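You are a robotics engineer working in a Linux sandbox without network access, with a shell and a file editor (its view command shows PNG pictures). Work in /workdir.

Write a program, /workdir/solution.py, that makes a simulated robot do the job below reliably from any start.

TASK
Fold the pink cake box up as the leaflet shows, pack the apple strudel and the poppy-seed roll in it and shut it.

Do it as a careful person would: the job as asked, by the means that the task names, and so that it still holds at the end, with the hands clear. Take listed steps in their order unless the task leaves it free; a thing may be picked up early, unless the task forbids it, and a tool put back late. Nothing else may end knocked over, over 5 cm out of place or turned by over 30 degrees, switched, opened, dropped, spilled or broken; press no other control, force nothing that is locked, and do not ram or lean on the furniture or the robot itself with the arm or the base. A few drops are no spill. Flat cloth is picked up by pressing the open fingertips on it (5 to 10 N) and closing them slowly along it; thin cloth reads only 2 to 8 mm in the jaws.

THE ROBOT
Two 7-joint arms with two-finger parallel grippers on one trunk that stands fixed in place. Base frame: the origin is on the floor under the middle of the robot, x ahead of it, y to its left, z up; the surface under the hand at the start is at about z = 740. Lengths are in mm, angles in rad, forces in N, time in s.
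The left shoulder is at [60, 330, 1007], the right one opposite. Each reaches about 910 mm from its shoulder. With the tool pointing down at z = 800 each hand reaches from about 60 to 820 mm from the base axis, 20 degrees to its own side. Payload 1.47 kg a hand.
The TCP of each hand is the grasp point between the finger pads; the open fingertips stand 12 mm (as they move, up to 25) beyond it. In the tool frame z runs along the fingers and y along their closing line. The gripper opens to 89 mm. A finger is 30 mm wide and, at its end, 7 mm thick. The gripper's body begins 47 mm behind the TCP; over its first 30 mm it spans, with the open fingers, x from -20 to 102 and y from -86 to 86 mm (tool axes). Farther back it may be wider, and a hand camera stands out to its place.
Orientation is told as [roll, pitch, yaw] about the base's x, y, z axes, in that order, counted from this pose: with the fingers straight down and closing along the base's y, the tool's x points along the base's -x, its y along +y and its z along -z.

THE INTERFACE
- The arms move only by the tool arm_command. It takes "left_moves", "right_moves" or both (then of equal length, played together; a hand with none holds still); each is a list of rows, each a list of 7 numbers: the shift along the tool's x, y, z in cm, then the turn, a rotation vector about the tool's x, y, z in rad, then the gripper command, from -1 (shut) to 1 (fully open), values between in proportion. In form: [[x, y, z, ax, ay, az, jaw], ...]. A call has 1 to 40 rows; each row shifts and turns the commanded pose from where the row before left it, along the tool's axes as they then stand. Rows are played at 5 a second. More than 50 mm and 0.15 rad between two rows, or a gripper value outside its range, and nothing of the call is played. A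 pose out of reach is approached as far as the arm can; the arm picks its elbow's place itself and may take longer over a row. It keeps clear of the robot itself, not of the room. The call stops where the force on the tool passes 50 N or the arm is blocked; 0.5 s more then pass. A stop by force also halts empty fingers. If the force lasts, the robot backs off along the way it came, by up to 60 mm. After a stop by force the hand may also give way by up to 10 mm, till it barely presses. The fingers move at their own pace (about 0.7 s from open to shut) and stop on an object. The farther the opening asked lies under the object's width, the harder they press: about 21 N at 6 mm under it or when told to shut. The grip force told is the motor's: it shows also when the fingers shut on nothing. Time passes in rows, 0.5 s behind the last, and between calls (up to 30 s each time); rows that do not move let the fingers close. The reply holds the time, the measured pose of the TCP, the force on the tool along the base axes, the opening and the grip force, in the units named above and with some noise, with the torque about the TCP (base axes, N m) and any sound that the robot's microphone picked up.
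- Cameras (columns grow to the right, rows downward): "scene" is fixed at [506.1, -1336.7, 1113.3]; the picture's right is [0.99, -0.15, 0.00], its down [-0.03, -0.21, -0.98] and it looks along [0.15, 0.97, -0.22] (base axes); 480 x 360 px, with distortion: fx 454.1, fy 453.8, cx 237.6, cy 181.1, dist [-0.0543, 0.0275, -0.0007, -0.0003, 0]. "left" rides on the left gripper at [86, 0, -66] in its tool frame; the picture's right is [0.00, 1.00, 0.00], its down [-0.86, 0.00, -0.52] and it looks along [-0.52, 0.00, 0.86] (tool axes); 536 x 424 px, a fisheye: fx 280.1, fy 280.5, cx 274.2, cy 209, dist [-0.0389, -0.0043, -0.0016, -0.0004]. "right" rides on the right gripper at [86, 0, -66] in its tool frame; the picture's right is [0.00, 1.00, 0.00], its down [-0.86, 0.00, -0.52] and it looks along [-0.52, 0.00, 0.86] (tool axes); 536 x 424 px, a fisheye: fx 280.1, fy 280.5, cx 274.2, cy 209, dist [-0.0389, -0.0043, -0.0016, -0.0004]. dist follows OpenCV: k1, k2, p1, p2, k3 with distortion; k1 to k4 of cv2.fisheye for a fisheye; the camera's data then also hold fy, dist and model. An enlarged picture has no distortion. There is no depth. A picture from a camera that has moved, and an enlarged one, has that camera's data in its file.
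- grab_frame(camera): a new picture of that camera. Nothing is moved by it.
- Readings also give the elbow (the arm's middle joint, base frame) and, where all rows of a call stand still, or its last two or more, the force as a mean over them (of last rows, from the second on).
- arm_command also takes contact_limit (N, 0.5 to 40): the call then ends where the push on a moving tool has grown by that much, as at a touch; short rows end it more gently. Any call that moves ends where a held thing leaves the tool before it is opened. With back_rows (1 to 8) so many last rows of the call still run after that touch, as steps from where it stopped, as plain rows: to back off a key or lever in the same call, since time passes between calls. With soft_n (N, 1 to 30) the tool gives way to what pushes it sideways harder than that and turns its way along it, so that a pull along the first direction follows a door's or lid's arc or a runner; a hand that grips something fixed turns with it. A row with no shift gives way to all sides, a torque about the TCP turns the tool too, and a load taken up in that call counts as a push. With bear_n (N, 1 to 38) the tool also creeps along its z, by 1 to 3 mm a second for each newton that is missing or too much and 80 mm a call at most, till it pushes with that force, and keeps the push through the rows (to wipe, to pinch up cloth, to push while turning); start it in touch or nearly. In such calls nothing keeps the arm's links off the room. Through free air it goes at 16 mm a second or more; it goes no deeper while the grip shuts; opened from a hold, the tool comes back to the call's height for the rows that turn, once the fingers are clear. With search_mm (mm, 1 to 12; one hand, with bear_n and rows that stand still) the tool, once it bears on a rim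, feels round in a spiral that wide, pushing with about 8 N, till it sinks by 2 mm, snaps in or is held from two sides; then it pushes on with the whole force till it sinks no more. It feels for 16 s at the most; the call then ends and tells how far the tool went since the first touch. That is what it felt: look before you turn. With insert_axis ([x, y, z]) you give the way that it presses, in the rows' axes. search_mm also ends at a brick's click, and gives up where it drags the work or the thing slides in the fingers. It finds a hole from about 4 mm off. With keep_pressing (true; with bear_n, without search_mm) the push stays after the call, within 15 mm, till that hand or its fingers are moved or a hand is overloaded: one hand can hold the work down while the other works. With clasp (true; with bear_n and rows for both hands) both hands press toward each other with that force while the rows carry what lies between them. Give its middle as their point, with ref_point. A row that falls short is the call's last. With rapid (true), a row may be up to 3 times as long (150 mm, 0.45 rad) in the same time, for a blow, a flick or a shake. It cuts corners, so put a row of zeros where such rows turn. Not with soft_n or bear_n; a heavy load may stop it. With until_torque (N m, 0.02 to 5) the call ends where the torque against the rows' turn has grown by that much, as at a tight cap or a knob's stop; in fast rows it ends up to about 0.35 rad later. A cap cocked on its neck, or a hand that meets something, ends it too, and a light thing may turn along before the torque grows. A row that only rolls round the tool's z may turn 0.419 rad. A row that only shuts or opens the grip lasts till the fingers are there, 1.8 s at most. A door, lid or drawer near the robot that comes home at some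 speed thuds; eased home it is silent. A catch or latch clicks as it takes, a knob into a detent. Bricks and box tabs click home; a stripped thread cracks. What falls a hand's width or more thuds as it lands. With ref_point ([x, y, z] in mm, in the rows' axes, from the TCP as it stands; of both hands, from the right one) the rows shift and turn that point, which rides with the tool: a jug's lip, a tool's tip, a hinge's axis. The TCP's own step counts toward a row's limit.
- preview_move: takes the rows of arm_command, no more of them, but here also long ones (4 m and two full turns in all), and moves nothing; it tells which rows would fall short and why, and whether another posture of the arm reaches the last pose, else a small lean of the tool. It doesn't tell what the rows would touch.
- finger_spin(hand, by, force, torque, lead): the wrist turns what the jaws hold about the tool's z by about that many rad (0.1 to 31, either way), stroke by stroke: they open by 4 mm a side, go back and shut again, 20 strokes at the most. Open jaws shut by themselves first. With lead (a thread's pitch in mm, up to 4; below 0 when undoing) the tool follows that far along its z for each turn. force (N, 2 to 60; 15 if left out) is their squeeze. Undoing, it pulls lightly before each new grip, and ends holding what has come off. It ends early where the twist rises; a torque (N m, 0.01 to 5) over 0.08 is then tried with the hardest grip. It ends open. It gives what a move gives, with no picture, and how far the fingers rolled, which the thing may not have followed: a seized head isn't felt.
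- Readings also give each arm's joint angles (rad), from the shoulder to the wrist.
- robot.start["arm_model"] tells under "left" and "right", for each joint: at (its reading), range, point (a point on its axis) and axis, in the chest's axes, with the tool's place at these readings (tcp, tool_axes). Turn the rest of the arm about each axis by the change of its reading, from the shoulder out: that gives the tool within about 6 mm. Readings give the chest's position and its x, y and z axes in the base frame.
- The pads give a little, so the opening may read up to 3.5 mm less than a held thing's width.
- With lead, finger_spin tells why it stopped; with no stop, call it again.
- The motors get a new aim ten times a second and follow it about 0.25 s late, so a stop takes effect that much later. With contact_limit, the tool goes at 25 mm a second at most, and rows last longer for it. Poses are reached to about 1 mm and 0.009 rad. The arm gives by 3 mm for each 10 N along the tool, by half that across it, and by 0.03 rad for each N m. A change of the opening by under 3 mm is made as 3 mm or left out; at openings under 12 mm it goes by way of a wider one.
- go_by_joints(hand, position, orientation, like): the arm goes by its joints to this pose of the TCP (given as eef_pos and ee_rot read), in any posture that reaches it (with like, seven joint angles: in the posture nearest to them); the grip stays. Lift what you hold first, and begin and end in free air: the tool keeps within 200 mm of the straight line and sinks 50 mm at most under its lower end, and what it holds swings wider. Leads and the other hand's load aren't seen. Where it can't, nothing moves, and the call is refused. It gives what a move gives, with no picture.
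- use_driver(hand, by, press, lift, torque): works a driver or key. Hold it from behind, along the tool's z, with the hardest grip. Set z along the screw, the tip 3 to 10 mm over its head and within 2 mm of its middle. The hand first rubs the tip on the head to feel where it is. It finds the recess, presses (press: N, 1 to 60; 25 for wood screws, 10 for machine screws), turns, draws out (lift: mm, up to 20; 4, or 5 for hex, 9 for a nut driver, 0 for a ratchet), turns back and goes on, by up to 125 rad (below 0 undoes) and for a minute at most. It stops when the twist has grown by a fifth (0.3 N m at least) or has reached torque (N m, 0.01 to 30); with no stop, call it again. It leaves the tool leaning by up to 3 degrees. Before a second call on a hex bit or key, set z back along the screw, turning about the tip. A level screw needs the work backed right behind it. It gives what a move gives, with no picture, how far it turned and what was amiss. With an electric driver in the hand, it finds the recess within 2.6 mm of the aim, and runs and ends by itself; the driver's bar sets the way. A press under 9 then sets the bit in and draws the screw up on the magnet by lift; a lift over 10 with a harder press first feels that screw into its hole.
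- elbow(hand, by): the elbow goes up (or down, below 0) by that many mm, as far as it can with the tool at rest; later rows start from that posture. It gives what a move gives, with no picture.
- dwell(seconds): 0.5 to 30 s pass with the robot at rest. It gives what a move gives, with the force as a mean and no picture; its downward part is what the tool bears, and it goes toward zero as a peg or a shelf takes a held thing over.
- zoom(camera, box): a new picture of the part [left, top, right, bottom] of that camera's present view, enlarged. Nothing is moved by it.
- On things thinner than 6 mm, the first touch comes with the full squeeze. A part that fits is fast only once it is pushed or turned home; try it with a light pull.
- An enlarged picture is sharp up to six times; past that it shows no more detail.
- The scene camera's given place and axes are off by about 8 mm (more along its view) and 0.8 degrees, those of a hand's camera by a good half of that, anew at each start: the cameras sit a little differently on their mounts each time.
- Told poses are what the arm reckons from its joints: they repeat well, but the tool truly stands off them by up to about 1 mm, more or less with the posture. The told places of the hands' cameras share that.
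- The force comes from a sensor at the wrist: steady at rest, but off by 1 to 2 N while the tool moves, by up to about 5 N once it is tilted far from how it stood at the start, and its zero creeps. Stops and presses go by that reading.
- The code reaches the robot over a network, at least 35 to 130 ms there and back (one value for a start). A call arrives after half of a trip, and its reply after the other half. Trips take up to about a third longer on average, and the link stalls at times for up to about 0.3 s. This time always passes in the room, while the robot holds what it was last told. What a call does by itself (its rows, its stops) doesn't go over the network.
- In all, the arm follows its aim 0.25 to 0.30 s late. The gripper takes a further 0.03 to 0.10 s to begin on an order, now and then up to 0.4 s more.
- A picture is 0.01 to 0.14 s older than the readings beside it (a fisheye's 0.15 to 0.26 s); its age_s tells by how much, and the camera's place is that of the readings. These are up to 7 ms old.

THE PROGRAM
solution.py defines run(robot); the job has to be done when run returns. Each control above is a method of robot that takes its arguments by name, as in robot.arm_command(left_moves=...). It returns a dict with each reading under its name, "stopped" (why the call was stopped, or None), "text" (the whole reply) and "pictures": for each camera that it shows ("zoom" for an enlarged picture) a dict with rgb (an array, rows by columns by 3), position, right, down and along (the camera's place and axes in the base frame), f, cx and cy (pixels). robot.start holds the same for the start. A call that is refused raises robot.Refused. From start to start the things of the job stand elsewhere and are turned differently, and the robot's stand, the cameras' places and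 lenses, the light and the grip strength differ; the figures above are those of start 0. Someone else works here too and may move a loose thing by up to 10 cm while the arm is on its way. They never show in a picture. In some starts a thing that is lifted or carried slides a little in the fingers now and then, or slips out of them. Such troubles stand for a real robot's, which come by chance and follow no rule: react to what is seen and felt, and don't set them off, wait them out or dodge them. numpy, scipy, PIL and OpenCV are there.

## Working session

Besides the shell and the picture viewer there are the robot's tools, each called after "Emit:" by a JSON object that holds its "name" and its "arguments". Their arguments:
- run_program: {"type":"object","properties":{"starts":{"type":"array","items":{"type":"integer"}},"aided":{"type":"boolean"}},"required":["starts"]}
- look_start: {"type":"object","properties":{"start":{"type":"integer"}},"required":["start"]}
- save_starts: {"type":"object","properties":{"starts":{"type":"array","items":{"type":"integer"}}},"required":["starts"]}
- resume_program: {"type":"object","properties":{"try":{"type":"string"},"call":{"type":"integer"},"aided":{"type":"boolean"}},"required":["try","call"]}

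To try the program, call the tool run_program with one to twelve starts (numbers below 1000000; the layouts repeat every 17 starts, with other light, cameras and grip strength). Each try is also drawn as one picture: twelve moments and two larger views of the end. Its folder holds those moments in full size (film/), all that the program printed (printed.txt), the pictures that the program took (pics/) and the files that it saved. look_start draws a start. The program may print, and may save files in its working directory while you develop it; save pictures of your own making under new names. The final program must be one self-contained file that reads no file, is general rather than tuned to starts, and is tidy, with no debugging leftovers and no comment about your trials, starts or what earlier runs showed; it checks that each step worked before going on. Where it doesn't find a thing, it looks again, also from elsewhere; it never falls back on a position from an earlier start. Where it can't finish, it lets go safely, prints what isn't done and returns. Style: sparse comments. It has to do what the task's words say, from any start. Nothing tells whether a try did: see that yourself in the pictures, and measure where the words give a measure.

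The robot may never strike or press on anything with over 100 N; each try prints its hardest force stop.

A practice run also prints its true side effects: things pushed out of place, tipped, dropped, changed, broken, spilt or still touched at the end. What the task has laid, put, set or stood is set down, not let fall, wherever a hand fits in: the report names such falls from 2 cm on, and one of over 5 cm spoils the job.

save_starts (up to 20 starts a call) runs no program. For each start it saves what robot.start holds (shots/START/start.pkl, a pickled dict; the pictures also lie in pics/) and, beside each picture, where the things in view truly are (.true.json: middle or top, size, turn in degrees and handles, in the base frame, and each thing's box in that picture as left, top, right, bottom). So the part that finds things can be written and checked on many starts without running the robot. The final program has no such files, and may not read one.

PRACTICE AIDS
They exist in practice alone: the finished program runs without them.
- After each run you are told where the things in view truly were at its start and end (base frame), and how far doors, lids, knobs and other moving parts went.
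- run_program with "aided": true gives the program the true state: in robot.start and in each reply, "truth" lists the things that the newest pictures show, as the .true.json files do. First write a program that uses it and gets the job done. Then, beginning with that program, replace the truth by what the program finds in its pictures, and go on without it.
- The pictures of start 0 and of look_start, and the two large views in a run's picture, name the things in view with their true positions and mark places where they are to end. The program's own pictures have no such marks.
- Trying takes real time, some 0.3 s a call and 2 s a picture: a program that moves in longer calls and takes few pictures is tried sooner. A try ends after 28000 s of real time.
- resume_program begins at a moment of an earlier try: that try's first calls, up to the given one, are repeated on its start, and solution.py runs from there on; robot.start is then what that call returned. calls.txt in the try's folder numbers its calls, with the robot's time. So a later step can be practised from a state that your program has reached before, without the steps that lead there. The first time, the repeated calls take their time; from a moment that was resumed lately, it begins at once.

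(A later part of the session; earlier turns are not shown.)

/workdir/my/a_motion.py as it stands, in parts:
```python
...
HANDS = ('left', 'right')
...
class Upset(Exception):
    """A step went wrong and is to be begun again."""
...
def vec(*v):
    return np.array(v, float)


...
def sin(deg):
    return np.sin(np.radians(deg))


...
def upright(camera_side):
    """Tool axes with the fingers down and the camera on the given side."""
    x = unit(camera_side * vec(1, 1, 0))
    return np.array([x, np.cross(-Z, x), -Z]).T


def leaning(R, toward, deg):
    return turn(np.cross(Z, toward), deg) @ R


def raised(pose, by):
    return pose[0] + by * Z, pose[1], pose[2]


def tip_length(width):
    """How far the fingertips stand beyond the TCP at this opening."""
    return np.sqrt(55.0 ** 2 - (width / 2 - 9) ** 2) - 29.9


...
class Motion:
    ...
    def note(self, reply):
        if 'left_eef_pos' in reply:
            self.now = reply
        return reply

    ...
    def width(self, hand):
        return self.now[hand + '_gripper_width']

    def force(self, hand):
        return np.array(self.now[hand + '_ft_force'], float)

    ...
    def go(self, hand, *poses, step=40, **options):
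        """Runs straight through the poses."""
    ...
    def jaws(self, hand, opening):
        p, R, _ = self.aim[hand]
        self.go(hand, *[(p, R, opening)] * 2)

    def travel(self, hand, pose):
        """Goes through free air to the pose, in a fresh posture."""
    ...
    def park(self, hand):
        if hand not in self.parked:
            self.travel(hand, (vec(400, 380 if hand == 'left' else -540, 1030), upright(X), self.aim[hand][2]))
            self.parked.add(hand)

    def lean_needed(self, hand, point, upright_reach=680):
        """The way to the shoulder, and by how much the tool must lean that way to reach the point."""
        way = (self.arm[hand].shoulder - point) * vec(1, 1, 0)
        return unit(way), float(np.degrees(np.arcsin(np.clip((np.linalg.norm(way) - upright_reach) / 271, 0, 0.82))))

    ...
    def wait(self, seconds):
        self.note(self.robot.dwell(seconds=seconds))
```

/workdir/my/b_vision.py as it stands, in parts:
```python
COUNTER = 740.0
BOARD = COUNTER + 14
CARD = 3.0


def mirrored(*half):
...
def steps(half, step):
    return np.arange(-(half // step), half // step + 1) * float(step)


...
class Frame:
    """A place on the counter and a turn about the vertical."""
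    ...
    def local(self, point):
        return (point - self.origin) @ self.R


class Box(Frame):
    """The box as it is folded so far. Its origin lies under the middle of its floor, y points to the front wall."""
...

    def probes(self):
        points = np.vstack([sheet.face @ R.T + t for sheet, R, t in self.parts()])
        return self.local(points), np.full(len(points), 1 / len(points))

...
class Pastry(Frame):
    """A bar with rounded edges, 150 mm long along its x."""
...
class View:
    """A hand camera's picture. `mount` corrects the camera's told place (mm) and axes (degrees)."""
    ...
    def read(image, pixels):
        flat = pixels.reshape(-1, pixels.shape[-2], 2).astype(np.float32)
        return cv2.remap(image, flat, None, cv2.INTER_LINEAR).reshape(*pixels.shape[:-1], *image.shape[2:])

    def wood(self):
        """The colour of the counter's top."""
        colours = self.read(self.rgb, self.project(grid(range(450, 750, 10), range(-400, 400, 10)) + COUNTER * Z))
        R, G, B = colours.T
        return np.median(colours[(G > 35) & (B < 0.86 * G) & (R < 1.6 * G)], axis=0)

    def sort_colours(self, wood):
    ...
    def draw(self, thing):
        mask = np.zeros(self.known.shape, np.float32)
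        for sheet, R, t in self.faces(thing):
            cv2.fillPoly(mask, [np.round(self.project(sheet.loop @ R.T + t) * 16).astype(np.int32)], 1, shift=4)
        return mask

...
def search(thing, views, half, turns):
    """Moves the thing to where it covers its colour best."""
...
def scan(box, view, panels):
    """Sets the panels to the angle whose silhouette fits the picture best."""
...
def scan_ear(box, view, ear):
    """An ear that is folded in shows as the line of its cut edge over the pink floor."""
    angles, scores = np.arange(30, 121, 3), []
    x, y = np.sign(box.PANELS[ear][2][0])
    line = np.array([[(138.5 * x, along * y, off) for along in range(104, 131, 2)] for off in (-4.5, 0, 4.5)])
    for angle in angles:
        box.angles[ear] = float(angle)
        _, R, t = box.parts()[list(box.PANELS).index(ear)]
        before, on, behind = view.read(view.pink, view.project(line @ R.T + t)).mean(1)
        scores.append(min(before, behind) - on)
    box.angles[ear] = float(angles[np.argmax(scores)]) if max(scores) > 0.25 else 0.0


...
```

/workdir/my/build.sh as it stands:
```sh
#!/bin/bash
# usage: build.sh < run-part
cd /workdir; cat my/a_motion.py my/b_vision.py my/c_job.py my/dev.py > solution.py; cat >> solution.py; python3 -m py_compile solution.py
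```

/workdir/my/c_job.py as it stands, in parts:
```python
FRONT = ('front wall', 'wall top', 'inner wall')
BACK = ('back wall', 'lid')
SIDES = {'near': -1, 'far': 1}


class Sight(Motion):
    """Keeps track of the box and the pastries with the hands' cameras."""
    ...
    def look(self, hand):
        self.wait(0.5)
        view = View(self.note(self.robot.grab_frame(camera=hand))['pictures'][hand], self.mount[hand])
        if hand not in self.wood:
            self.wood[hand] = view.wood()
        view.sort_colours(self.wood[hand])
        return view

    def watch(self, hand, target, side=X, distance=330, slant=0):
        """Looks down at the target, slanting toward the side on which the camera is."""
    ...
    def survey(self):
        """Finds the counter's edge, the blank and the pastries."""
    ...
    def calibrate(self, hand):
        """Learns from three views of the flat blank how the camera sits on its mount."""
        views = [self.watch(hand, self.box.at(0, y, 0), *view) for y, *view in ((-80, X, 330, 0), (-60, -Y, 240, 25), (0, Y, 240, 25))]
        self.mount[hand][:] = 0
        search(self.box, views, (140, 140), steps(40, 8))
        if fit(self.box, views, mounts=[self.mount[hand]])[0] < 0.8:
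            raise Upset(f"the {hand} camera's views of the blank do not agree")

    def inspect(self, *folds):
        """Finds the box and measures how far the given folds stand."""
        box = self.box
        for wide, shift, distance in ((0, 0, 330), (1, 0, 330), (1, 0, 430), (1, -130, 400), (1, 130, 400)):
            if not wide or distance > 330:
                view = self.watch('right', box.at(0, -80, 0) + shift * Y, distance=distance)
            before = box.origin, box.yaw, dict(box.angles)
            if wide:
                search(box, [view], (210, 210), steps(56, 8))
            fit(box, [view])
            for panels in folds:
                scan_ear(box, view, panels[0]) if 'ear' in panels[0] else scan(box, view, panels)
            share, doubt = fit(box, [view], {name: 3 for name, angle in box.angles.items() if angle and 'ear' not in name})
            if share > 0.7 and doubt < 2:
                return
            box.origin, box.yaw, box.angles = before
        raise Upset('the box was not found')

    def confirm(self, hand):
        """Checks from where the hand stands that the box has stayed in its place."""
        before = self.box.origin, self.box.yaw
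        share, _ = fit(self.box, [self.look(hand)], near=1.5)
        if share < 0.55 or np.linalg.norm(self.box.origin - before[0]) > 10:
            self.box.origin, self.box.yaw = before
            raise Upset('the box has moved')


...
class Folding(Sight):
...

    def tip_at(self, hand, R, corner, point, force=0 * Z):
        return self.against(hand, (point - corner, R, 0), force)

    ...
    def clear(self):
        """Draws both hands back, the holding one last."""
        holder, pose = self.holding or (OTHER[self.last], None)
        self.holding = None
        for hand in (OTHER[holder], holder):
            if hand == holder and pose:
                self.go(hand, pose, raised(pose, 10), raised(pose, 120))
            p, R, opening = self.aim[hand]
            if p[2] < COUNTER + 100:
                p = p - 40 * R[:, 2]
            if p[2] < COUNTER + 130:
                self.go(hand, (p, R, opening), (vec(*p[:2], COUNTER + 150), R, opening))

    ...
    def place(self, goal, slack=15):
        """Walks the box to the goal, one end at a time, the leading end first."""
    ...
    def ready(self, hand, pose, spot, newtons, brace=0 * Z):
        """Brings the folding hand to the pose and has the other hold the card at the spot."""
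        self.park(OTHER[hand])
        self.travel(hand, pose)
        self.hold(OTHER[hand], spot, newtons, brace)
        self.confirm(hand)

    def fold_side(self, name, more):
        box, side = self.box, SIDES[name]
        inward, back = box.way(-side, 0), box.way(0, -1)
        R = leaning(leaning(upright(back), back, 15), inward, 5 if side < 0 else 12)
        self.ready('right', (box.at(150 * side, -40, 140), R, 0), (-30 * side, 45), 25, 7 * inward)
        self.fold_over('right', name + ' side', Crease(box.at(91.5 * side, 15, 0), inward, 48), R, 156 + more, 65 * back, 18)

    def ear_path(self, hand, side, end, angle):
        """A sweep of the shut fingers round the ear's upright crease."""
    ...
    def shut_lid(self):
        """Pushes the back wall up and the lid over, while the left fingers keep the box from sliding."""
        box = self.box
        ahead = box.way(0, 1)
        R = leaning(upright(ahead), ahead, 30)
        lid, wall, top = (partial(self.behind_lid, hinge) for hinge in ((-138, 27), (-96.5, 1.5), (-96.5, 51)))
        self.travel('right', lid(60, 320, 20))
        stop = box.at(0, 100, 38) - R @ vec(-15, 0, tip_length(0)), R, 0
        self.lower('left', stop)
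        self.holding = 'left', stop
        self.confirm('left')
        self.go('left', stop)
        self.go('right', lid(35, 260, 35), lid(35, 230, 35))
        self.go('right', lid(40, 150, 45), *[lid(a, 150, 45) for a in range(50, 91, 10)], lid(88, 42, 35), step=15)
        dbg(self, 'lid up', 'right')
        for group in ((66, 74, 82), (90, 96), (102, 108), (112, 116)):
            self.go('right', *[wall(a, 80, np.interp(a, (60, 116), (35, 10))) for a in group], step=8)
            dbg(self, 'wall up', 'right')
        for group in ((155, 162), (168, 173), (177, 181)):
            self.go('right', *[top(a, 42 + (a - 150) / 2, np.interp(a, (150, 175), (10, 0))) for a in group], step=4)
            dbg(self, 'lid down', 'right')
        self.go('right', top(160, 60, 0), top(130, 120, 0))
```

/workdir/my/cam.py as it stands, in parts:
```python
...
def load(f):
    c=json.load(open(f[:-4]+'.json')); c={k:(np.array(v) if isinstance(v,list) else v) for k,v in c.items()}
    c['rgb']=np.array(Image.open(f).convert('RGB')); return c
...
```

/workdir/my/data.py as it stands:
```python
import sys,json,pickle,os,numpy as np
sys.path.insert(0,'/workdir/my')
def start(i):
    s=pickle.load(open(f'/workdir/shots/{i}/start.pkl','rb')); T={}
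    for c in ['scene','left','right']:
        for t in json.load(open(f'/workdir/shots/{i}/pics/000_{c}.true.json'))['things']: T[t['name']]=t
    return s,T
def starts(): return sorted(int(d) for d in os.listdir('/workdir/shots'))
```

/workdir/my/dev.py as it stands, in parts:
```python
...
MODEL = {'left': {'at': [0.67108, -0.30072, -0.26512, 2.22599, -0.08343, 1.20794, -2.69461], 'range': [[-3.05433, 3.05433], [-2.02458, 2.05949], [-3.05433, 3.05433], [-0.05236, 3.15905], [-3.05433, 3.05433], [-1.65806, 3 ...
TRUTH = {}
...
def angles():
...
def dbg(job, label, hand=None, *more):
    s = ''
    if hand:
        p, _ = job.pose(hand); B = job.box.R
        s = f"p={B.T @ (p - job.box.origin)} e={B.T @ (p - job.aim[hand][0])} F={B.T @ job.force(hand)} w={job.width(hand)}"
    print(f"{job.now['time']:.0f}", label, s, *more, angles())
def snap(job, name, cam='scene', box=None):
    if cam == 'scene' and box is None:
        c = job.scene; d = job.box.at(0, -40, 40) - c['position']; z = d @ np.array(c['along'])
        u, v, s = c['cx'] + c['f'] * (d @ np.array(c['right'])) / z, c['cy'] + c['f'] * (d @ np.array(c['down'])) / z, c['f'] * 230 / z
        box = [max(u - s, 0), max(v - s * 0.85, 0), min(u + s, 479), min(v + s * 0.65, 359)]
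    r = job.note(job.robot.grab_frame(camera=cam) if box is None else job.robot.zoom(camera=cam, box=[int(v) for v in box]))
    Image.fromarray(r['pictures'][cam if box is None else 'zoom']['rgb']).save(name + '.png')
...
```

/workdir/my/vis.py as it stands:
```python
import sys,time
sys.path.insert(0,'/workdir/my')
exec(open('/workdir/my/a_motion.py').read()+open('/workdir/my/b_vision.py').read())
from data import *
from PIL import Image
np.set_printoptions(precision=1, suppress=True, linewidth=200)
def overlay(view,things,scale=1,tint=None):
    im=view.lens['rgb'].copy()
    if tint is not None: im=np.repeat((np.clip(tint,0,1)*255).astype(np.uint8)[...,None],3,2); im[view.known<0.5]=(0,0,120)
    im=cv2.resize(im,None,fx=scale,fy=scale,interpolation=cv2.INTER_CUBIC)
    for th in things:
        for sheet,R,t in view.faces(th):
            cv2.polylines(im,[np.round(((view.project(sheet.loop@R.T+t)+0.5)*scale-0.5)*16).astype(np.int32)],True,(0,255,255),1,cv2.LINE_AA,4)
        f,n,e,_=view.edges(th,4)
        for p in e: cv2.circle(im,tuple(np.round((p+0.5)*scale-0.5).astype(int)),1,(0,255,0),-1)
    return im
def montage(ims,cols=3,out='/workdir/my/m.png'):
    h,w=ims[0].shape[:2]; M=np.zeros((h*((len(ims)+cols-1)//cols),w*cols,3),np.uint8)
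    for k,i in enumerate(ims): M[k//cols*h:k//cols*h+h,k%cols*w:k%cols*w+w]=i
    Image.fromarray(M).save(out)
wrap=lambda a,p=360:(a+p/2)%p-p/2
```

```bash
cd /workdir && python3 - <<'EOF'
s=open('my/c_job.py').read()
s=s.replace("SIDES = {'near': -1, 'far': 1}\n","SIDES = {'near': -1, 'far': 1}\nEAR_FOLDED = 68\n")
s=s.replace('''        self.go('right', top(160, 60, 0), top(130, 120, 0))
''','''        self.press_lid(-20, 52)

    def press_lid(self, y, height):
        """Keeps the lid down until its creases have set."""
        R = upright(self.box.way(0, -1))
        at = partial(self.tip_at, 'right', R, -tip_length(0) * Z)
        self.go('right', at(self.box.at(0, y, height)), at(self.box.at(0, 60, 52)), step=15)
        self.go('right', *[at(self.box.at(0, 60, 46), f * Z) for f in (4, 8, 11, 11)])
        dbg(self, 'pressed', 'right')
        for _ in range(6):
            self.wait(30)
        dbg(self, 'waited', 'right')
        self.go('right', at(self.box.at(0, 60, 60)), step=3)
        self.go('right', at(self.box.at(0, 60, 130)), step=15)
''')
s=s.replace('''        for wide, shift, distance in ((0, 0, 330), (1, 0, 330), (1, 0, 430), (1, -130, 400), (1, 130, 400)):
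            if not wide or distance > 330:
                view = self.watch('right', box.at(0, -80, 0) + shift * Y, distance=distance)
''','''        distance = 400 if box.angles['lid'] else 330
        for wide, shift in ((False, 0), (True, 0), (True, -130), (True, 130)):
            if shift or not wide:
                view = self.watch('right', box.at(0, -80, 0) + shift * Y, distance=distance + abs(shift) / 2)
''')
s=s.replace('''    def confirm(self, hand):
        """Checks from where the hand stands that the box has stayed in its place."""
        before = self.box.origin, self.box.yaw
        share, _ = fit(self.box, [self.look(hand)], near=1.5)
        if share < 0.55 or np.linalg.norm(self.box.origin - before[0]) > 10:
            self.box.origin, self.box.yaw = before
            raise Upset('the box has moved')
''','''    def find(self, pastry):
        """Finds the pastry from close above, after a search from higher up if it is not there."""
        for target in (None, pastry.origin, self.box.origin, vec(620, 130, COUNTER), vec(560, 250, COUNTER)):
            if target is not None:
                pastry.origin = vec(*target[:2], BOARD)
                if search(pastry, [self.watch('left', target, distance=430)], (200, 260), steps(89, 12)) < 0.35:
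                    continue
            view, before = self.watch('left', pastry.origin, distance=300), (pastry.origin, pastry.yaw)
            if search(pastry, [view], (115, 115), steps(89, 12)) > 0.35:
                fits = []
                for support in (COUNTER + CARD,) if self.box.holds(pastry) else (BOARD, COUNTER):
                    pastry.origin = vec(*pastry.origin[:2], support)
                    fits.append((fit(pastry, [view])[0], pastry.origin, pastry.yaw))
                share, pastry.origin, pastry.yaw = max(fits, key=lambda f: f[0])
                if share > 0.4:
                    return
            pastry.origin, pastry.yaw = before
        raise Upset(f'the {pastry.name} was not found')

    @staticmethod
    def confirm(thing, view, near=1.5):
        """Checks that the thing has stayed in its place."""
        before = thing.origin, thing.yaw
        share, _ = fit(thing, [view], near=near)
        if share < 0.4 or np.linalg.norm(thing.origin - before[0]) > 6 * near:
            thing.origin, thing.yaw = before
            raise Upset(f'the {thing.name} has moved')
''')
s=s.replace("self.confirm(hand)","self.confirm(self.box, self.look(hand))").replace("self.confirm('left')","self.confirm(self.box, self.look('left'))")
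s=s.replace('''    def tip_at(self, hand, R,''','''    holding = None

    def tip_at(self, hand, R,''')
s+='''

class Packing(Folding):
    """Carries the pastries with the left hand, in a grip too light to dent them."""

    grasp = None

    def gripping(self):
        return self.now['left_finger_force'] > 0.8 and self.width('left') > 35

    def carry(self, *poses, **options):
        for pose in poses:
            try:
                self.go('left', pose, **options)
            except Upset:
                if not self.gripping() or np.linalg.norm(self.force('left')) > 10:
                    raise
                self.go('left', pose, **options)

    def pick(self, pastry):
        along = pastry.way(1, 0) * np.sign(pastry.way(1, 0)[0] + 1e-9)
        across = np.cross(Z, along)
        way, lean = self.lean_needed('left', pastry.origin, 705)
        pitch, roll = lean * way @ along, lean * way @ across
        level = leaning(upright(along), along, pitch)
        R = leaning(level, across, roll)
        depth = 12 - 15 * abs(sin(pitch)) - 33 * abs(sin(roll))

        def grip(opening):
            return pastry.at(0, 0, 15) + (depth - tip_length(48)) * R[:, 2], R, opening

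        self.travel('left', raised(grip(68), 130))
        self.go('left', raised(grip(68), 55))
        self.confirm(pastry, self.look('left'), 2.5)
        self.go('left', raised(grip(68), 40), grip(68), contact_limit=3)
        for opening in range(54, 38, -3):
            self.jaws('left', opening)
            print('   grip', opening, self.width('left'), self.now['left_finger_force'])
            if self.now['left_finger_force'] > 3:
                break
        if not self.gripping():
            self.jaws('left', 68)
            raise Upset(f'the {pastry.name} is not in the fingers')
        self.grasp = grip(opening), pitch, grip(opening)[0] - pastry.origin
        height = COUNTER + 60 - pastry.origin[2]
        self.carry((grip(opening)[0] + 15 * Z, R, opening), (grip(opening)[0] + height * Z, level, opening), step=15)

    def put(self, pastry, y):
        box, (_, pitch, offset), opening = self.box, self.grasp, self.aim['left'][2]
        along = box.way(1, 0)
        R = leaning(upright(along), along, pitch)
        p = box.at(0, y, offset[2]) + (offset[2] - 15) * np.tan(np.radians(pitch)) * along
        self.carry((p + 60 * Z, R, opening), step=25)
        view = self.look('left')
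        pastry.origin, pastry.yaw = box.at(0, y, 60), box.yaw
        if not self.gripping():
            raise Upset(f'the {pastry.name} slipped out')
        fit(pastry, [view], near=10)
        view.known = view.known * (1 - cv2.dilate(view.draw(pastry), np.ones((15, 15))))
        self.confirm(box, view)
        p = p + along * (along @ (box.origin - pastry.origin))
        self.carry((p + 60 * Z, R, opening))
        try:
            self.go('left', (p + 14 * Z, R, opening), contact_limit=2.5)
            self.go('left', (p + 2 * Z, R, opening), step=2, contact_limit=2.5)
        except Upset:
            if self.aim['left'][0][2] > p[2] + 22:
                raise
        dbg(self, 'down', 'left')
        self.jaws('left', 60)
        self.shift('left', 50 * Z, step=15)
        self.shift('left', 80 * Z)
        pastry.origin = box.at(0, y, CARD)

    def packed(self, pastry, y):
        x, at, _ = self.box.local(pastry.origin)
        return abs(x) < 6 and abs(at - y) < 10 and abs(sin(pastry.yaw - self.box.yaw)) < 0.12

    def pack(self, pastry, y):
        for _ in range(3):
            if not self.gripping():
                self.find(pastry)
                if self.packed(pastry, y):
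                    return
                self.pick(pastry)
            self.park('right')
            self.put(pastry, y)
        raise Upset(f'the {pastry.name} does not lie in its place')


class Job(Packing):
    def attempt(self, action):
        for attempt in range(4):
            try:
                if attempt:
                    self.clear()
                return action()
            except Upset as upset:
                print('Once more:', upset)
        raise Failed

    def work(self, action, least, *folds):
        """Repeats the action, harder each time, until the folds are seen to stand at the least angle."""
        for attempt in range(5):
            try:
                if attempt:
                    self.clear()
                    self.inspect(*folds)
                    if all(self.box.angles[panels[0]] >= least for panels in folds):
                        return
                if attempt < 4:
                    if not self.box.angles['lid']:
                        self.place(self.goal, 40)
                    action(5 * attempt)
            except Upset as upset:
                print('Once more:', upset)
        raise Failed

    def move_box(self, reach, nearest):
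        """Slides the box to where both hands reach it and `reach` mm ahead of it are clear of the pastries' board."""
        board = min(p.at(x, y, 0)[1] for p in self.pastries for x in (-95, 95) for y in (-33, 33))
        self.goal = Frame(np.clip(530, self.edge + 105, self.edge + 160), min(nearest, board - reach), 0)
        self.place(self.goal)

    def lay_out(self):
        self.survey()
        self.calibrate('right')
        self.move_box(228, -200)
        self.calibrate('left')
        self.inspect()

    def fold_tray(self):
        for name in SIDES:
            self.work(partial(self.fold_side, name), 80, [name + ' side'])
        for end in ('back', 'front'):
            self.work(partial(self.fold_ears, end), EAR_FOLDED, *[[f'{name} {end} ear'] for name in SIDES])
        self.work(self.fold_front, 80, FRONT)
        self.box.angles.update(dict.fromkeys(FRONT, 90.0))

    def fold_lid(self):
        self.attempt(partial(self.move_box, 120, -120))
        self.work(self.fold_near_wing, 86, ['near wing'])
        self.work(self.fold_far_wing, 86, ['far wing'])
        self.work(self.fold_flap, 90, ['flap'])
        self.work(self.raise_lid, 15, BACK)

    def pack_all(self):
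        def pack(pastry, y):
            self.inspect()
            self.pack(pastry, y)

        self.pastries.sort(key=lambda p: np.linalg.norm(p.origin - self.arm['left'].shoulder))
        for pastry, y in zip(self.pastries, (-42, 32)):
            self.attempt(partial(pack, pastry, y))

    def shut(self):
        self.attempt(self.inspect)
        self.work(lambda more: self.shut_lid(), 84, BACK)
        for hand in HANDS:
            self.park(hand)
'''
open('my/c_job.py','w').write(s)
s=open('my/b_vision.py').read()
s=s.replace('''    def probes(self):
        points = np.vstack''','''    def holds(self, thing):
        return np.abs(self.local(thing.origin)[:2]).max() < 85

    def probes(self):
        points = np.vstack''')
open('my/b_vision.py','w').write(s)

s=open('my/dev.py').read()
head=s[:s.index('def snap(')]
head+='''
import pickle, time as _time
NAMES = {n: n.replace('near', 'right').replace('far', 'left').replace('wing', 'lid wing').replace('flap', 'lid flap') for n in Box.PANELS}
def true_box(T=None):
    T = T or TRUTH
    if 'pink cake box' not in T: return None
    b = T['pink cake box']; box = Box(*b['centre'][:2], (b['yaw'] + 360) % 360 - 180)
    for n, m in NAMES.items():
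        if m in T and 'now' in T[m]: box.angles[n] = T[m]['now'] if abs(T[m]['now']) > 0.3 else 0.0
    return box
LOG = {'n': 0}
_look = Sight.look
def _dev_look(self, hand):
    view = _look(self, hand)
    LOG['n'] += 1
    import traceback
    who = '_'.join(f.name for f in traceback.extract_stack()[:-1] if f.name not in ('run', '<module>', 'work', 'attempt', 'watch', 'ready', '<lambda>') and f.filename == _look.__code__.co_filename and not f.name.startswith('_dev'))
    pickle.dump(dict(picture=view.lens, hand=hand, mount=self.mount[hand].copy(), wood=self.wood[hand], truth=dict(TRUTH), fresh=[t['name'] for t in self.now.get('truth') or []], who=who,
                     box=(self.box.origin, self.box.yaw, dict(self.box.angles)), pastries=[(p.name, p.origin, p.yaw) for p in self.pastries], time=self.now['time']), open(f"v{LOG['n']:03d}.pkl", 'wb'))
    return view
Sight.look = _dev_look
_fit = fit
def fit(thing, views, loose=None, mounts=(), **k):
    r = _fit(thing, views, loose, mounts, **k)
    if loose is None and not mounts and not k and isinstance(thing, Box): return r
    s = f"    v{LOG['n']} {thing.name[:5]} share={r[0]:.2f} doubt={r[1]:.1f}"
    if isinstance(thing, Box):
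        t = true_box()
        s += f" err={np.r_[thing.origin[:2] - t.origin[:2], thing.yaw - t.yaw]}" if t else f" at={np.r_[thing.origin[:2], thing.yaw]}"
        if loose: s += ' ' + ' '.join(f"{n}={a:.0f}" + (f"/{t.angles[n]:.0f}" if t else '') for n, a in thing.angles.items() if (abs(a - t.angles[n]) > 4 if t else abs(a - fit.last.get(n, 0)) > 3))
        if loose: fit.last = dict(thing.angles)
        if len(mounts): s += f" mount={mounts[0]}"
    elif thing.name in TRUTH:
        t = TRUTH[thing.name]; s += f" err={thing.origin + 15 * Z - t['centre']} {(thing.yaw - t['yaw']) % 180 - 90:.0f}"
    else: s += f" at={thing.origin} {thing.yaw:.0f}"
    print(s)
    return r
fit.last = {}
def save_state(job, name):
    pickle.dump({k: getattr(job, k, None) for k in ('mount', 'wood', 'edge')} | dict(box=(job.box.origin, job.box.yaw, job.box.angles), goal=job.goal.origin,
                pastries=[(p.name, p.origin, p.yaw) for p in job.pastries]), open(name + '.state', 'wb'))
def make(robot, state=None):
    robot.start.setdefault('arm_model', MODEL)
    robot.start.setdefault('chest position', [0, 0, 1007.1])
    job = Job(robot); job.note(robot.start)
    if state:
        d = pickle.loads(state)
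        job.mount, job.wood, job.edge, job.goal = d['mount'], d['wood'], d['edge'], Frame(*d['goal'][:2], 0)
        job.box.origin, job.box.yaw, job.box.angles = d['box']
        job.pastries = [Pastry(n, o[0], o[1], y, o[2]) for n, o, y in d['pastries']]
    return job
'''
open('my/dev.py','w').write(head)
EOF
my/build.sh <<'EOF'
def run(robot):
    job=make(robot)
    job.attempt(job.lay_out); save_state(job,'laid')
    print('edge',job.edge,'goal',job.goal.origin, job.now['time'])
    job.fold_tray(); save_state(job,'tray')
    job.fold_lid(); save_state(job,'lid')
    job.pack_all(); save_state(job,'packed')
    job.shut()
EOF
```

```text
(no output)
```

Emit:
{"name": "run_program", "arguments": {"starts": [0], "aided": true}}

```text
start 0: the program crashed; ended at 292 s after 160 calls; force stops 0; side effects: none; picture: runs/051_start0/film.png
truly, at the start (base frame, mm): pink cake box middle [607.0, -113.0, 741.0], turned 175.0 degrees; apple strudel middle [800.0, 210.0, 769.0], turned -145.0 degrees; pink cake box inside top [607.0, -115.0, 743.0], turned 175.0 degrees; poppy-seed roll middle [731.0, 162.0, 769.0], turned -145.0 degrees; pink cake box right front ear middle [502.0, 18.0, 741.0], turned to -0.0 degrees (shut 90.0, open 0.0); pink cake box right back ear middle [482.0, -223.0, 741.0], turned to 0.0 degrees (shut 90.0, open 0.0); pink cake box right side middle [492.0, -104.0, 741.0], turned to 0.0 degrees (shut 90.0, open 0.0); pink cake box inner wall middle [622.0, 61.0, 741.0], turned to 0.0 degrees (shut 90.0, open 0.0); pink cake box right lid wing middle [481.0, -343.0, 741.0], turned to 0.0 degrees (shut 90.0, open 0.0); pink cake box wall top middle [619.0, 34.0, 741.0], turned to -0.0 degrees (shut 90.0, open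 0.0); pink cake box front wall middle [617.0, 7.0, 741.0], turned to -0.0 degrees (shut 90.0, open 0.0); pink cake box back wall middle [597.0, -234.0, 741.0], turned to -0.0 degrees (shut 90.0, open 0.0); pink cake box lid middle [587.0, -349.0, 741.0], turned to 0.0 degrees (shut 90.0, open 0.0); cooling board middle [765.0, 186.0, 747.0], turned -145.0 degrees; pink cake box left back ear middle [712.0, -243.0, 741.0], turned to 0.0 degrees (shut 90.0, open 0.0); pink cake box lid flap middle [578.0, -459.0, 741.0], turned to 0.0 degrees (shut 90.0, open 0.0)
truly, at the end (base frame, mm): pink cake box middle [524.0, -202.0, 741.0], turned 180.0 degrees; apple strudel middle [800.0, 210.0, 769.0], turned -145.0 degrees; pink cake box inside top [524.0, -204.0, 743.0], turned 180.0 degrees; poppy-seed roll middle [731.0, 162.0, 769.0], turned -145.0 degrees; pink cake box right back ear middle [415.0, -314.0, 768.0], turned to -45.2 degrees (shut 90.0, open 0.0); pink cake box right side middle [435.0, -202.0, 765.0], turned to 97.2 degrees (shut 90.0, open 0.0); pink cake box back wall middle [523.0, -323.0, 742.0], turned to 0.2 degrees (shut 90.0, open 0.0); pink cake box right front ear middle [415.0, -88.0, 768.0], turned to -45.2 degrees (shut 90.0, open 0.0); pink cake box right lid wing middle [416.0, -441.0, 742.0], turned to 0.2 degrees (shut 90.0, open 0.0); pink cake box lid middle [522.0, -438.0, 742.0], turned to -0.3 degrees (shut 90.0, open 0.0); pink cake box left back ear middle [638.0, -323.0, 742.0], turned to 0.2 degrees (shut 90.0, open 0.0); pink cake box left side middle [639.0, -203.0, 742.0], turned to 0.2 degrees (shut 90.0, open 0.0); pink cake box front wall middle [524.0, -81.0, 742.0], turned to 0.0 degrees (shut 90.0, open 0.0); pink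 cake box left lid wing middle [628.0, -442.0, 742.0], turned to 0.3 degrees (shut 90.0, open 0.0); pink cake box wall top middle [524.0, -54.0, 742.0], turned to 0.2 degrees (shut 90.0, open 0.0); pink cake box inner wall middle [525.0, -27.0, 742.0], turned to 0.0 degrees (shut 90.0, open 0.0)
truly, parts that move: pink cake box right front ear turns from 90 (shut) to 0 (open) degrees: -0 at the start, -78.9 to 0.1 on the way, -45.2 at the end; pink cake box right back ear turns from 90 (shut) to 0 (open) degrees: 0 at the start, -78.9 to 0 on the way, -45.2 at the end; pink cake box right side turns from 90 (shut) to 0 (open) degrees: 0 at the start, 0 to 162.3 on the way, 97.2 at the end; pink cake box inner wall turns from 90 (shut) to 0 (open) degrees: 0 at the start, 0 to 0 on the way, 0 at the end; pink cake box right lid wing turns from 90 (shut) to 0 (open) degrees: 0 at the start, 0 to 0.2 on the way, 0.2 at the end; pink cake box wall top turns from 90 (shut) to 0 (open) degrees: -0 at the start, -0 to 0.2 on the way, 0.2 at the end; pink cake box front wall turns from 90 (shut) to 0 (open) degrees: -0 at the start, -0 to -0 on the way, 0 at the end; pink cake box back wall turns from 90 (shut) to 0 (open) degrees: -0 at the start, -0 to 0.3 on the way, 0.2 at the end
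[-1.4 -2.4  6.4  0.  -0.3  0. ]
    v12 pink  share=0.98 doubt=0.7 err=[ 0.3  1.8 -0.1]
edge 406.0 goal [ 530. -200.  740.] 106.0
122 hold p=[32.4 42.4 30.5] e=[13.5 -3.7 28.1] F=[ 6.5  0.  25.6] w=0.0  |530 -200 -2
    v13 pink  share=1.02 doubt=1.2 err=[ 0.4  2.1 -0.3]
131 pried p=[-119.1   21.6   66.9] e=[-5.5 -0.6  0.8] F=[-10.5  -0.5   7.7] w=0.0 3.8 Rside=58 |531 -201 -2
142 over p=[-54.6 -41.5  44.9] e=[0.2 0.6 4.1] F=[-2.9  2.8  8.9] w=0.0 Rfear=-69 Rbear=-69 Rside=158 |531 -201 -2
    v14 pink  share=0.84 doubt=0.8 err=[ 1.3  1.2 -0.5]
168 hold p=[32.1 43.2 30.6] e=[13.2 -3.  27.8] F=[ 7.3 -0.5 24.2] w=0.0 Rfear=-37 Rbear=-37 Rside=91 |529 -200 -1
    v15 pink  share=0.48 doubt=2.0 err=[ 2.1  1.5 -0.5]
179 pried p=[-75.2  21.5  65.8] e=[-0.6 -0.4 -0.1] F=[-2.1  0.1  0.6] w=0.0 8.0 Rside=123 |529 -200 -1
189 over p=[-49.2 -41.2  44.9] e=[1.2 1.  8.2] F=[-7.  -0.3 17.6] w=0.0 Rfear=-79 Rbear=-79 Rside=161 |528 -201 -1
    v16 pink  share=0.84 doubt=0.8 err=[ 0.6  1.9 -0.2]
214 hold p=[32.3 42.5 30.5] e=[13.  -4.1 26.5] F=[ 6.9 -0.3 24.4] w=0.0 Rfear=-44 Rbear=-44 Rside=96 |528 -201 -1
    v17 pink  share=0.48 doubt=2.0 err=[ 1.3  2.  -0.2]
225 pried p=[-76.1  22.   65.7] e=[-1.2  0.2 -0.2] F=[-2.8 -0.6  0.2] w=0.0 8.0 Rside=122 |528 -201 -1
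235 over p=[-49.3 -41.7  44.1] e=[ 1.2  0.4 11.4] F=[-10.8  -1.5  26.4] w=0.0 Rfear=-79 Rbear=-79 Rside=162 |525 -201 -1
    v18 pink  share=0.85 doubt=0.8 err=[1.3 1.2 0.2]
259 hold p=[32.1 42.7 30.7] e=[13.1 -3.8 26.6] F=[ 6.8 -0.2 24.8] w=0.0 Rfear=-45 Rbear=-45 Rside=97 |525 -201 -1
    v19 pink  share=0.47 doubt=2.0 err=[1.9 1.6 0.2]
270 pried p=[-75.2  21.8  66.1] e=[-0.7 -0.1  0.1] F=[-3.5 -2.   1.4] w=0.0 8.0 Rside=122 |525 -201 -1
281 over p=[-48.6 -41.5  43.5] e=[ 2.1  0.4 14.8] F=[-15.6  -1.5  37.5] w=0.0 Rfear=-79 Rbear=-79 Rside=162 |524 -202 0
    v20 pink  share=0.85 doubt=0.8 err=[ 0.5  1.4 -0.4]
Traceback (most recent call last):
  File "solution.py", line 1154, in run
    job.fold_tray(); save_state(job,'tray')
    ~~~~~~~~~~~~~^^
  File "solution.py", line 1039, in fold_tray
    self.work(partial(self.fold_side, name), 80, [name + ' side'])
    ~~~~~~~~~^^^^^^^^^^^^^^^^^^^^^^^^^^^^^^^^^^^^^^^^^^^^^^^^^^^^^
  File "solution.py", line 1022, in work
    raise Failed
<run_path>.Failed
```

```bash
cd /workdir && head -30 runs/051_start0/printed.txt; cat >> my/vis.py <<'EOF'
import pickle,glob
NAMES = {n: n.replace('near', 'right').replace('far', 'left').replace('wing', 'lid wing').replace('flap', 'lid flap') for n in Box.PANELS}
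def true_box(T):
    b = T['pink cake box']; box = Box(*b['centre'][:2], (b['yaw'] + 360) % 360 - 180)
    for n, m in NAMES.items():
        if m in T and 'now' in T[m]: box.angles[n] = T[m]['now'] if abs(T[m]['now']) > 0.3 else 0.0
    return box
def rec(run,n):
    d=pickle.load(open(glob.glob(f'/workdir/runs/{run}*')[0]+f'/v{n:03d}.pkl','rb'))
    v=View(d['picture'],d['mount']); v.sort_colours(d['wood'])
    b=Box(*d['box'][0][:2],d['box'][1]); b.angles=d['box'][2]
    d['P']={n:Pastry(n,o[0],o[1],y,o[2]) for n,o,y in d['pastries']}
    return v,b,d
EOF
cd my && python3 - <<'EOF'
from vis import *
ims=[]
for n in (13,14,15):
    v,b,d=rec('051',n); t=true_box(d['truth'])
    ims+=[v.lens['rgb'],overlay(v,[t],tint=v.pink/1.5)]
montage(ims[::2]+ims[1::2])
EOF
```

```text
    v2 apple share=0.91 doubt=4.7 err=[-4.  15.4  0. ] 0
    v2 poppy share=0.91 doubt=2.3 err=[ 1.9 -1.3  0. ] -0
    v5 pink  share=0.95 doubt=1.2 err=[0.9 1.8 0.1] mount=[ 0.3  3.2  0.8 -0.1  0.   0.2]
40 dragged p=[ -42.2 -365.6   27.2] e=[2.8 2.5 4.8] F=[1.3 3.3 7.8] w=0.0  |584 -181 -8
    v6 pink  share=0.97 doubt=0.6 err=[ 0.8  1.4 -0.1]
58 dragged p=[-64.2 101.8  27.5] e=[4.2 1.3 6. ] F=[3.2 0.9 7.8] w=0.0  |542 -194 -4
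    v7 pink  share=0.97 doubt=0.7 err=[0.8 1.1 0.4]
76 dragged p=[-15.  123.   27.7] e=[3.9 1.4 5.7] F=[3.  1.2 6.4] w=0.0  |530 -200 -2
    v8 pink  share=0.97 doubt=0.7 err=[ 0.4  1.7 -0.1]
    v11 pink  share=0.98 doubt=1.2 err=[ 0.4  1.9 -0.4] mount=[-1.4 -2.4  6.4  0.  -0.3  0. ]
    v12 pink  share=0.98 doubt=0.7 err=[ 0.3  1.8 -0.1]
edge 406.0 goal [ 530. -200.  740.] 106.0
122 hold p=[32.4 42.4 30.5] e=[13.5 -3.7 28.1] F=[ 6.5  0.  25.6] w=0.0  |530 -200 -2
    v13 pink  share=1.02 doubt=1.2 err=[ 0.4  2.1 -0.3]
131 pried p=[-119.1   21.6   66.9] e=[-5.5 -0.6  0.8] F=[-10.5  -0.5   7.7] w=0.0 3.8 Rside=58 |531 -201 -2
142 over p=[-54.6 -41.5  44.9] e=[0.2 0.6 4.1] F=[-2.9  2.8  8.9] w=0.0 Rfear=-69 Rbear=-69 Rside=158 |531 -201 -2
    v14 pink  share=0.84 doubt=0.8 err=[ 1.3  1.2 -0.5]
168 hold p=[32.1 43.2 30.6] e=[13.2 -3.  27.8] F=[ 7.3 -0.5 24.2] w=0.0 Rfear=-37 Rbear=-37 Rside=91 |529 -200 -1
    v15 pink  share=0.48 doubt=2.0 err=[ 2.1  1.5 -0.5]
179 pried p=[-75.2  21.5  65.8] e=[-0.6 -0.4 -0.1] F=[-2.1  0.1  0.6] w=0.0 8.0 Rside=123 |529 -200 -1
189 over p=[-49.2 -41.2  44.9] e=[1.2 1.  8.2] F=[-7.  -0.3 17.6] w=0.0 Rfear=-79 Rbear=-79 Rside=161 |528 -201 -1
    v16 pink  share=0.84 doubt=0.8 err=[ 0.6  1.9 -0.2]
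214 hold p=[32.3 42.5 30.5] e=[13.  -4.1 26.5] F=[ 6.9 -0.3 24.4] w=0.0 Rfear=-44 Rbear=-44 Rside=96 |528 -201 -1
    v17 pink  share=0.48 doubt=2.0 err=[ 1.3  2.  -0.2]
225 pried p=[-76.1  22.   65.7] e=[-1.2  0.2 -0.2] F=[-2.8 -0.6  0.2] w=0.0 8.0 Rside=122 |528 -201 -1
235 over p=[-49.3 -41.7  44.1] e=[ 1.2  0.4 11.4] F=[-10.8  -1.5  26.4] w=0.0 Rfear=-79 Rbear=-79 Rside=162 |525 -201 -1
    v18 pink  share=0.85 doubt=0.8 err=[1.3 1.2 0.2]
259 hold p=[32.1 42.7 30.7] e=[13.1 -3.8 26.6] F=[ 6.8 -0.2 24.8] w=0.0 Rfear=-45 Rbear=-45 Rside=97 |525 -201 -1
    v19 pink  share=0.47 doubt=2.0 err=[1.9 1.6 0.2]
270 pried p=[-75.2  21.8  66.1] e=[-0.7 -0.1  0.1] F=[-3.5 -2.   1.4] w=0.0 8.0 Rside=122 |525 -201 -1
```

View /workdir/my/m.png

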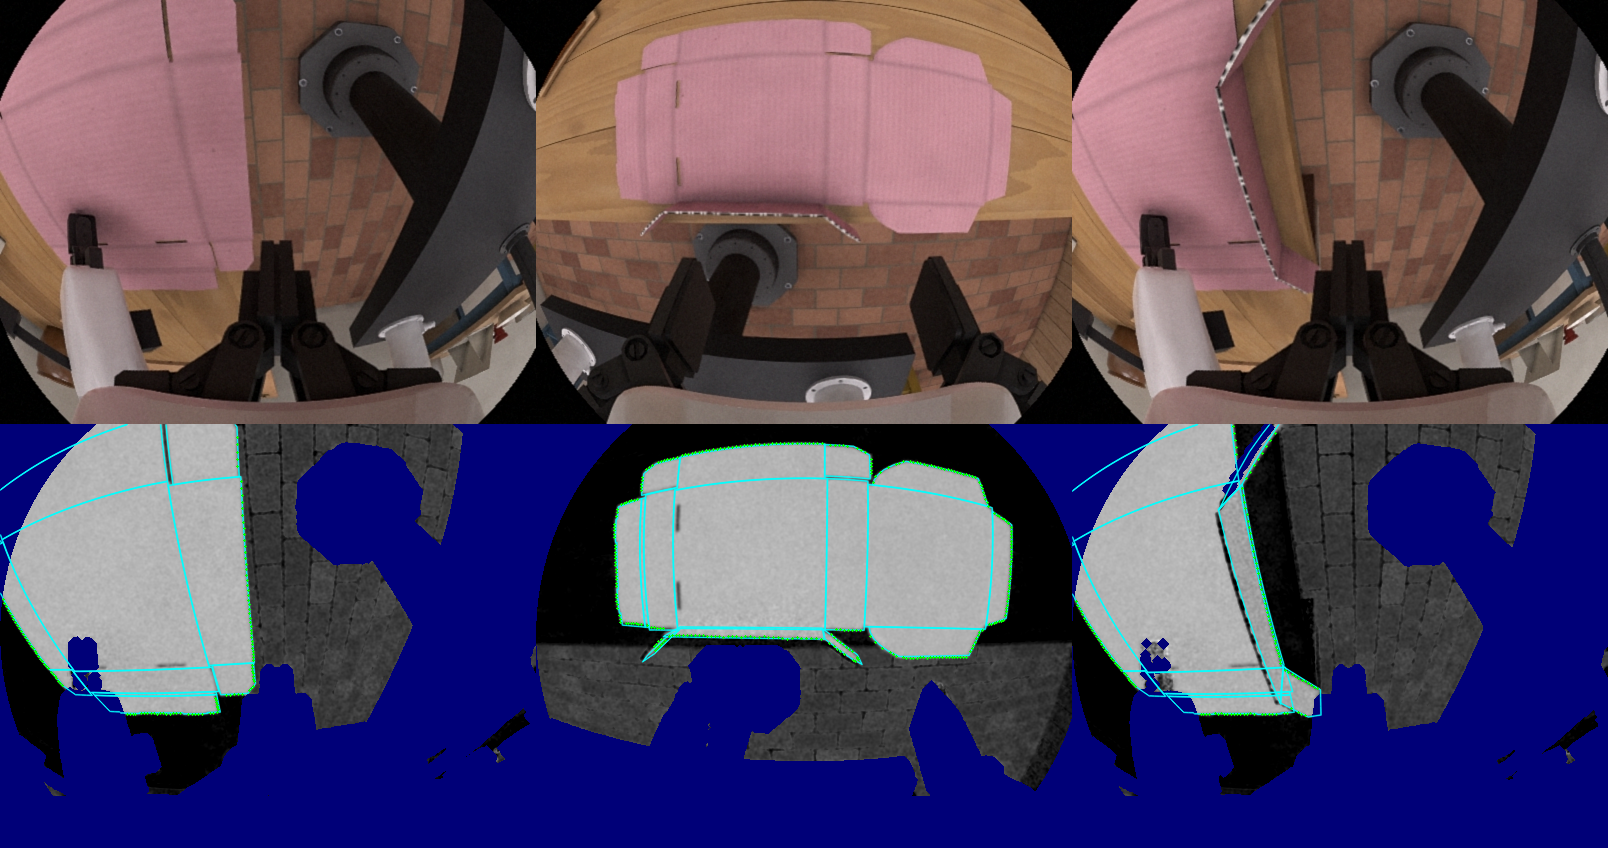

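```bash
cd /workdir && python3 - <<'EOF'
s=open('my/c_job.py').read()
s=s.replace("scan_ear(box, view, panels[0]) if 'ear' in panels[0] else scan(box, view, panels)","scan_ear(box, view, panels[0]) if panels[0].endswith(' ear') else scan(box, view, panels)")
s=s.replace("if angle and 'ear' not in name})","if angle})")
s=s.replace('''R, 156 + more, 65 * back, 18)
''','''R, 156 + more, 65 * back, 18)
        box.angles.update({f'{name} {end} ear': SPLAYED for end in ('front', 'back')})
''')
open('my/c_job.py','w').write(s)
s=open('my/b_vision.py').read()
s=s.replace("if max(scores) > 0.25 else 0.0","if max(scores) > 0.25 else SPLAYED").replace("CARD = 3.0\n","CARD = 3.0\nSPLAYED = -35.0\n")
open('my/b_vision.py','w').write(s)
EOF
cat > my/full.py <<'EOF'
def run(robot):
    job=make(robot)
    job.attempt(job.lay_out); save_state(job,'laid')
    print('edge',job.edge,'goal',job.goal.origin, job.now['time'])
    job.fold_tray(); save_state(job,'tray')
    job.fold_lid(); save_state(job,'lid')
    job.pack_all(); save_state(job,'packed')
    job.shut()
EOF
my/build.sh < my/full.py
```

```text
(no output)
```

Emit:
{"name": "run_program", "arguments": {"starts": [0], "aided": true}}

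```text
start 0: the program crashed; ended at 516 s after 282 calls; force stops 0; side effects: none; picture: runs/052_start0/film.png
truly, at the start (base frame, mm): pink cake box middle [607.0, -113.0, 741.0], turned 175.0 degrees; apple strudel middle [800.0, 210.0, 769.0], turned -145.0 degrees; pink cake box inside top [607.0, -115.0, 743.0], turned 175.0 degrees; poppy-seed roll middle [731.0, 162.0, 769.0], turned -145.0 degrees; pink cake box right front ear middle [502.0, 18.0, 741.0], turned to -0.0 degrees (shut 90.0, open 0.0); pink cake box right back ear middle [482.0, -223.0, 741.0], turned to 0.0 degrees (shut 90.0, open 0.0); pink cake box right side middle [492.0, -104.0, 741.0], turned to 0.0 degrees (shut 90.0, open 0.0); pink cake box inner wall middle [622.0, 61.0, 741.0], turned to 0.0 degrees (shut 90.0, open 0.0); pink cake box right lid wing middle [481.0, -343.0, 741.0], turned to 0.0 degrees (shut 90.0, open 0.0); pink cake box wall top middle [619.0, 34.0, 741.0], turned to -0.0 degrees (shut 90.0, open 0.0); pink cake box front wall middle [617.0, 7.0, 741.0], turned to -0.0 degrees (shut 90.0, open 0.0); pink cake box back wall middle [597.0, -234.0, 741.0], turned to -0.0 degrees (shut 90.0, open 0.0); pink cake box lid middle [587.0, -349.0, 741.0], turned to 0.0 degrees (shut 90.0, open 0.0); cooling board middle [765.0, 186.0, 747.0], turned -145.0 degrees; pink cake box left back ear middle [712.0, -243.0, 741.0], turned to 0.0 degrees (shut 90.0, open 0.0); pink cake box lid flap middle [578.0, -459.0, 741.0], turned to 0.0 degrees (shut 90.0, open 0.0)
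truly, at the end (base frame, mm): pink cake box middle [531.0, -200.0, 741.0], turned 179.0 degrees; apple strudel middle [800.0, 210.0, 769.0], turned -145.0 degrees; pink cake box inside top [531.0, -201.0, 743.0], turned 179.0 degrees; poppy-seed roll middle [731.0, 162.0, 769.0], turned -145.0 degrees; pink cake box right back ear middle [462.0, -294.0, 769.0], turned to 84.4 degrees (shut 90.0, open 0.0); pink cake box right side middle [437.0, -198.0, 765.0], turned to 82.9 degrees (shut 90.0, open 0.0); pink cake box left back ear middle [597.0, -295.0, 769.0], turned to 88.6 degrees (shut 90.0, open 0.0); pink cake box back wall middle [529.0, -320.0, 742.0], turned to 0.1 degrees (shut 90.0, open 0.0); pink cake box right front ear middle [467.0, -103.0, 769.0], turned to 84.7 degrees (shut 90.0, open 0.0); pink cake box left side middle [626.0, -201.0, 765.0], turned to 82.8 degrees (shut 90.0, open 0.0); pink cake box right lid wing middle [421.0, -437.0, 742.0], turned to 0.2 degrees (shut 90.0, open 0.0); pink cake box lid middle [527.0, -436.0, 742.0], turned to -0.1 degrees (shut 90.0, open 0.0); pink cake box left front ear middle [599.0, -105.0, 769.0], turned to 85.5 degrees (shut 90.0, open 0.0); pink cake box front wall middle [533.0, -79.0, 742.0], turned to 0.0 degrees (shut 90.0, open 0.0); pink cake box left lid wing middle [632.0, -441.0, 742.0], turned to 0.2 degrees (shut 90.0, open 0.0); pink cake box wall top middle [534.0, -52.0, 742.0], turned to -0.0 degrees (shut 90.0, open 0.0)
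truly, parts that move: pink cake box right front ear turns from 90 (shut) to 0 (open) degrees: -0 at the start, -68.8 to 163.2 on the way, 84.7 at the end; pink cake box right back ear turns from 90 (shut) to 0 (open) degrees: 0 at the start, -68.8 to 163.5 on the way, 84.4 at the end; pink cake box right side turns from 90 (shut) to 0 (open) degrees: 0 at the start, 0 to 157.8 on the way, 82.9 at the end; pink cake box inner wall turns from 90 (shut) to 0 (open) degrees: 0 at the start, 0 to 0 on the way, 0 at the end; pink cake box right lid wing turns from 90 (shut) to 0 (open) degrees: 0 at the start, 0 to 0.2 on the way, 0.2 at the end; pink cake box wall top turns from 90 (shut) to 0 (open) degrees: -0 at the start, -0 to 0.2 on the way, -0 at the end; pink cake box front wall turns from 90 (shut) to 0 (open) degrees: -0 at the start, -0 to -0 on the way, 0 at the end; pink cake box back wall turns from 90 (shut) to 0 (open) degrees: -0 at the start, -0 to 0.2 on the way, 0.1 at the end
front up p=[12.7 64.  99.8] e=[0.  0.7 0.3] F=[-1.   0.3  0.1] w=0.0  |532 -200 -1
374 open p=[13.6 82.9 83.1] e=[0.6 0.1 0.3] F=[-0.6  0.1  0.4] w=44.0  |532 -200 -1
380 down p=[14.4 89.2 33.4] e=[ 0.7  0.3 -0.4] F=[-0.7 -0.   0.3] w=11.9  |532 -200 -1
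383 pinched p=[13.4 90.2 27. ] e=[ 6.7 -5.7 22.4] F=[-2.5  1.6 28. ] w=0.0  |532 -200 -1
388 seated p=[ 8.9 94.1 51.7] e=[1.  0.4 0.7] F=[-0.3 -0.   0.4] w=0.0  |532 -200 -1
    v24 pink  share=1.02 doubt=0.7 err=[ 1.7  1.9 -0.2] 
413 hold p=[ -0.2 -54.1  30.3] e=[ 7.   0.5 14.8] F=[-1.7 -0.2 26.8] w=0.0  |531 -200 -1
    v25 pink  share=0.83 doubt=1.0 err=[0.1 2.4 0.3]
425 pried p=[  9.7 135.3  65.7] e=[ 0.4 -0.6  0.6] F=[-0.7  0.5  0.2] w=0.0 8.0  |532 -200 -1
432 front up p=[13.  63.7 99.9] e=[0.4 0.3 0.4] F=[-0.7  0.3 -0.1] w=0.0  |532 -200 -1
435 open p=[13.4 83.2 82.9] e=[0.5 0.5 0.1] F=[-0.3  0.3  0. ] w=44.0  |532 -200 -1
441 down p=[14.3 89.4 34.3] e=[0.7 0.5 0.5] F=[-0.6  0.1 -0.5] w=11.6  |532 -200 -1
444 pinched p=[13.6 90.4 27.3] e=[ 7.  -5.5 22.7] F=[-1.5  1.3 27.5] w=0.0  |532 -200 -1
448 seated p=[ 8.9 93.9 51.2] e=[1.1 0.2 0.2] F=[-0.6 -0.   0.1] w=0.0  |532 -200 -1
    v26 pink  share=1.04 doubt=0.7 err=[ 1.6  1.9 -0.2] 
473 hold p=[ -0.2 -53.4  30.4] e=[ 7.8  0.1 14.6] F=[ 0.1 -0.3 25.9] w=0.0  |531 -200 -1
    v27 pink  share=0.84 doubt=0.9 err=[-0.   2.2  0.3]
484 pried p=[  9.3 135.2  65.2] e=[-0.1 -0.4  0. ] F=[-0.4  0.4  0. ] w=0.0 8.0  |531 -200 -1
490 front up p=[ 13.2  63.1 100.2] e=[ 0.5 -0.3  0.7] F=[-0.5  0.2  0. ] w=0.0  |531 -200 -1
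493 open p=[13.4 83.3 83.6] e=[0.5 0.5 0.8] F=[-0.4  0.1 -0.2] w=44.3  |531 -200 -1
499 down p=[14.5 89.  33.8] e=[0.9 0.1 0. ] F=[-0.4 -0.1  0. ] w=11.6  |531 -200 -1
502 pinched p=[13.3 90.2 27.3] e=[ 6.6 -5.7 22.7] F=[-0.7  1.1 27.2] w=0.0  |531 -200 -1
506 seated p=[ 9.  94.1 51.6] e=[1.2 0.4 0.7] F=[-0.5 -0.  -0.3] w=0.0  |531 -200 -1
    v28 pink  share=1.03 doubt=0.8 err=[ 1.6  1.8 -0.2] 
Traceback (most recent call last):
  File "solution.py", line 1156, in run
    job.fold_tray(); save_state(job,'tray')
    ~~~~~~~~~~~~~^^
  File "solution.py", line 1044, in fold_tray
    self.work(self.fold_front, 80, FRONT)
    ~~~~~~~~~^^^^^^^^^^^^^^^^^^^^^^^^^^^^
  File "solution.py", line 1024, in work
    raise Failed
<run_path>.Failed
```

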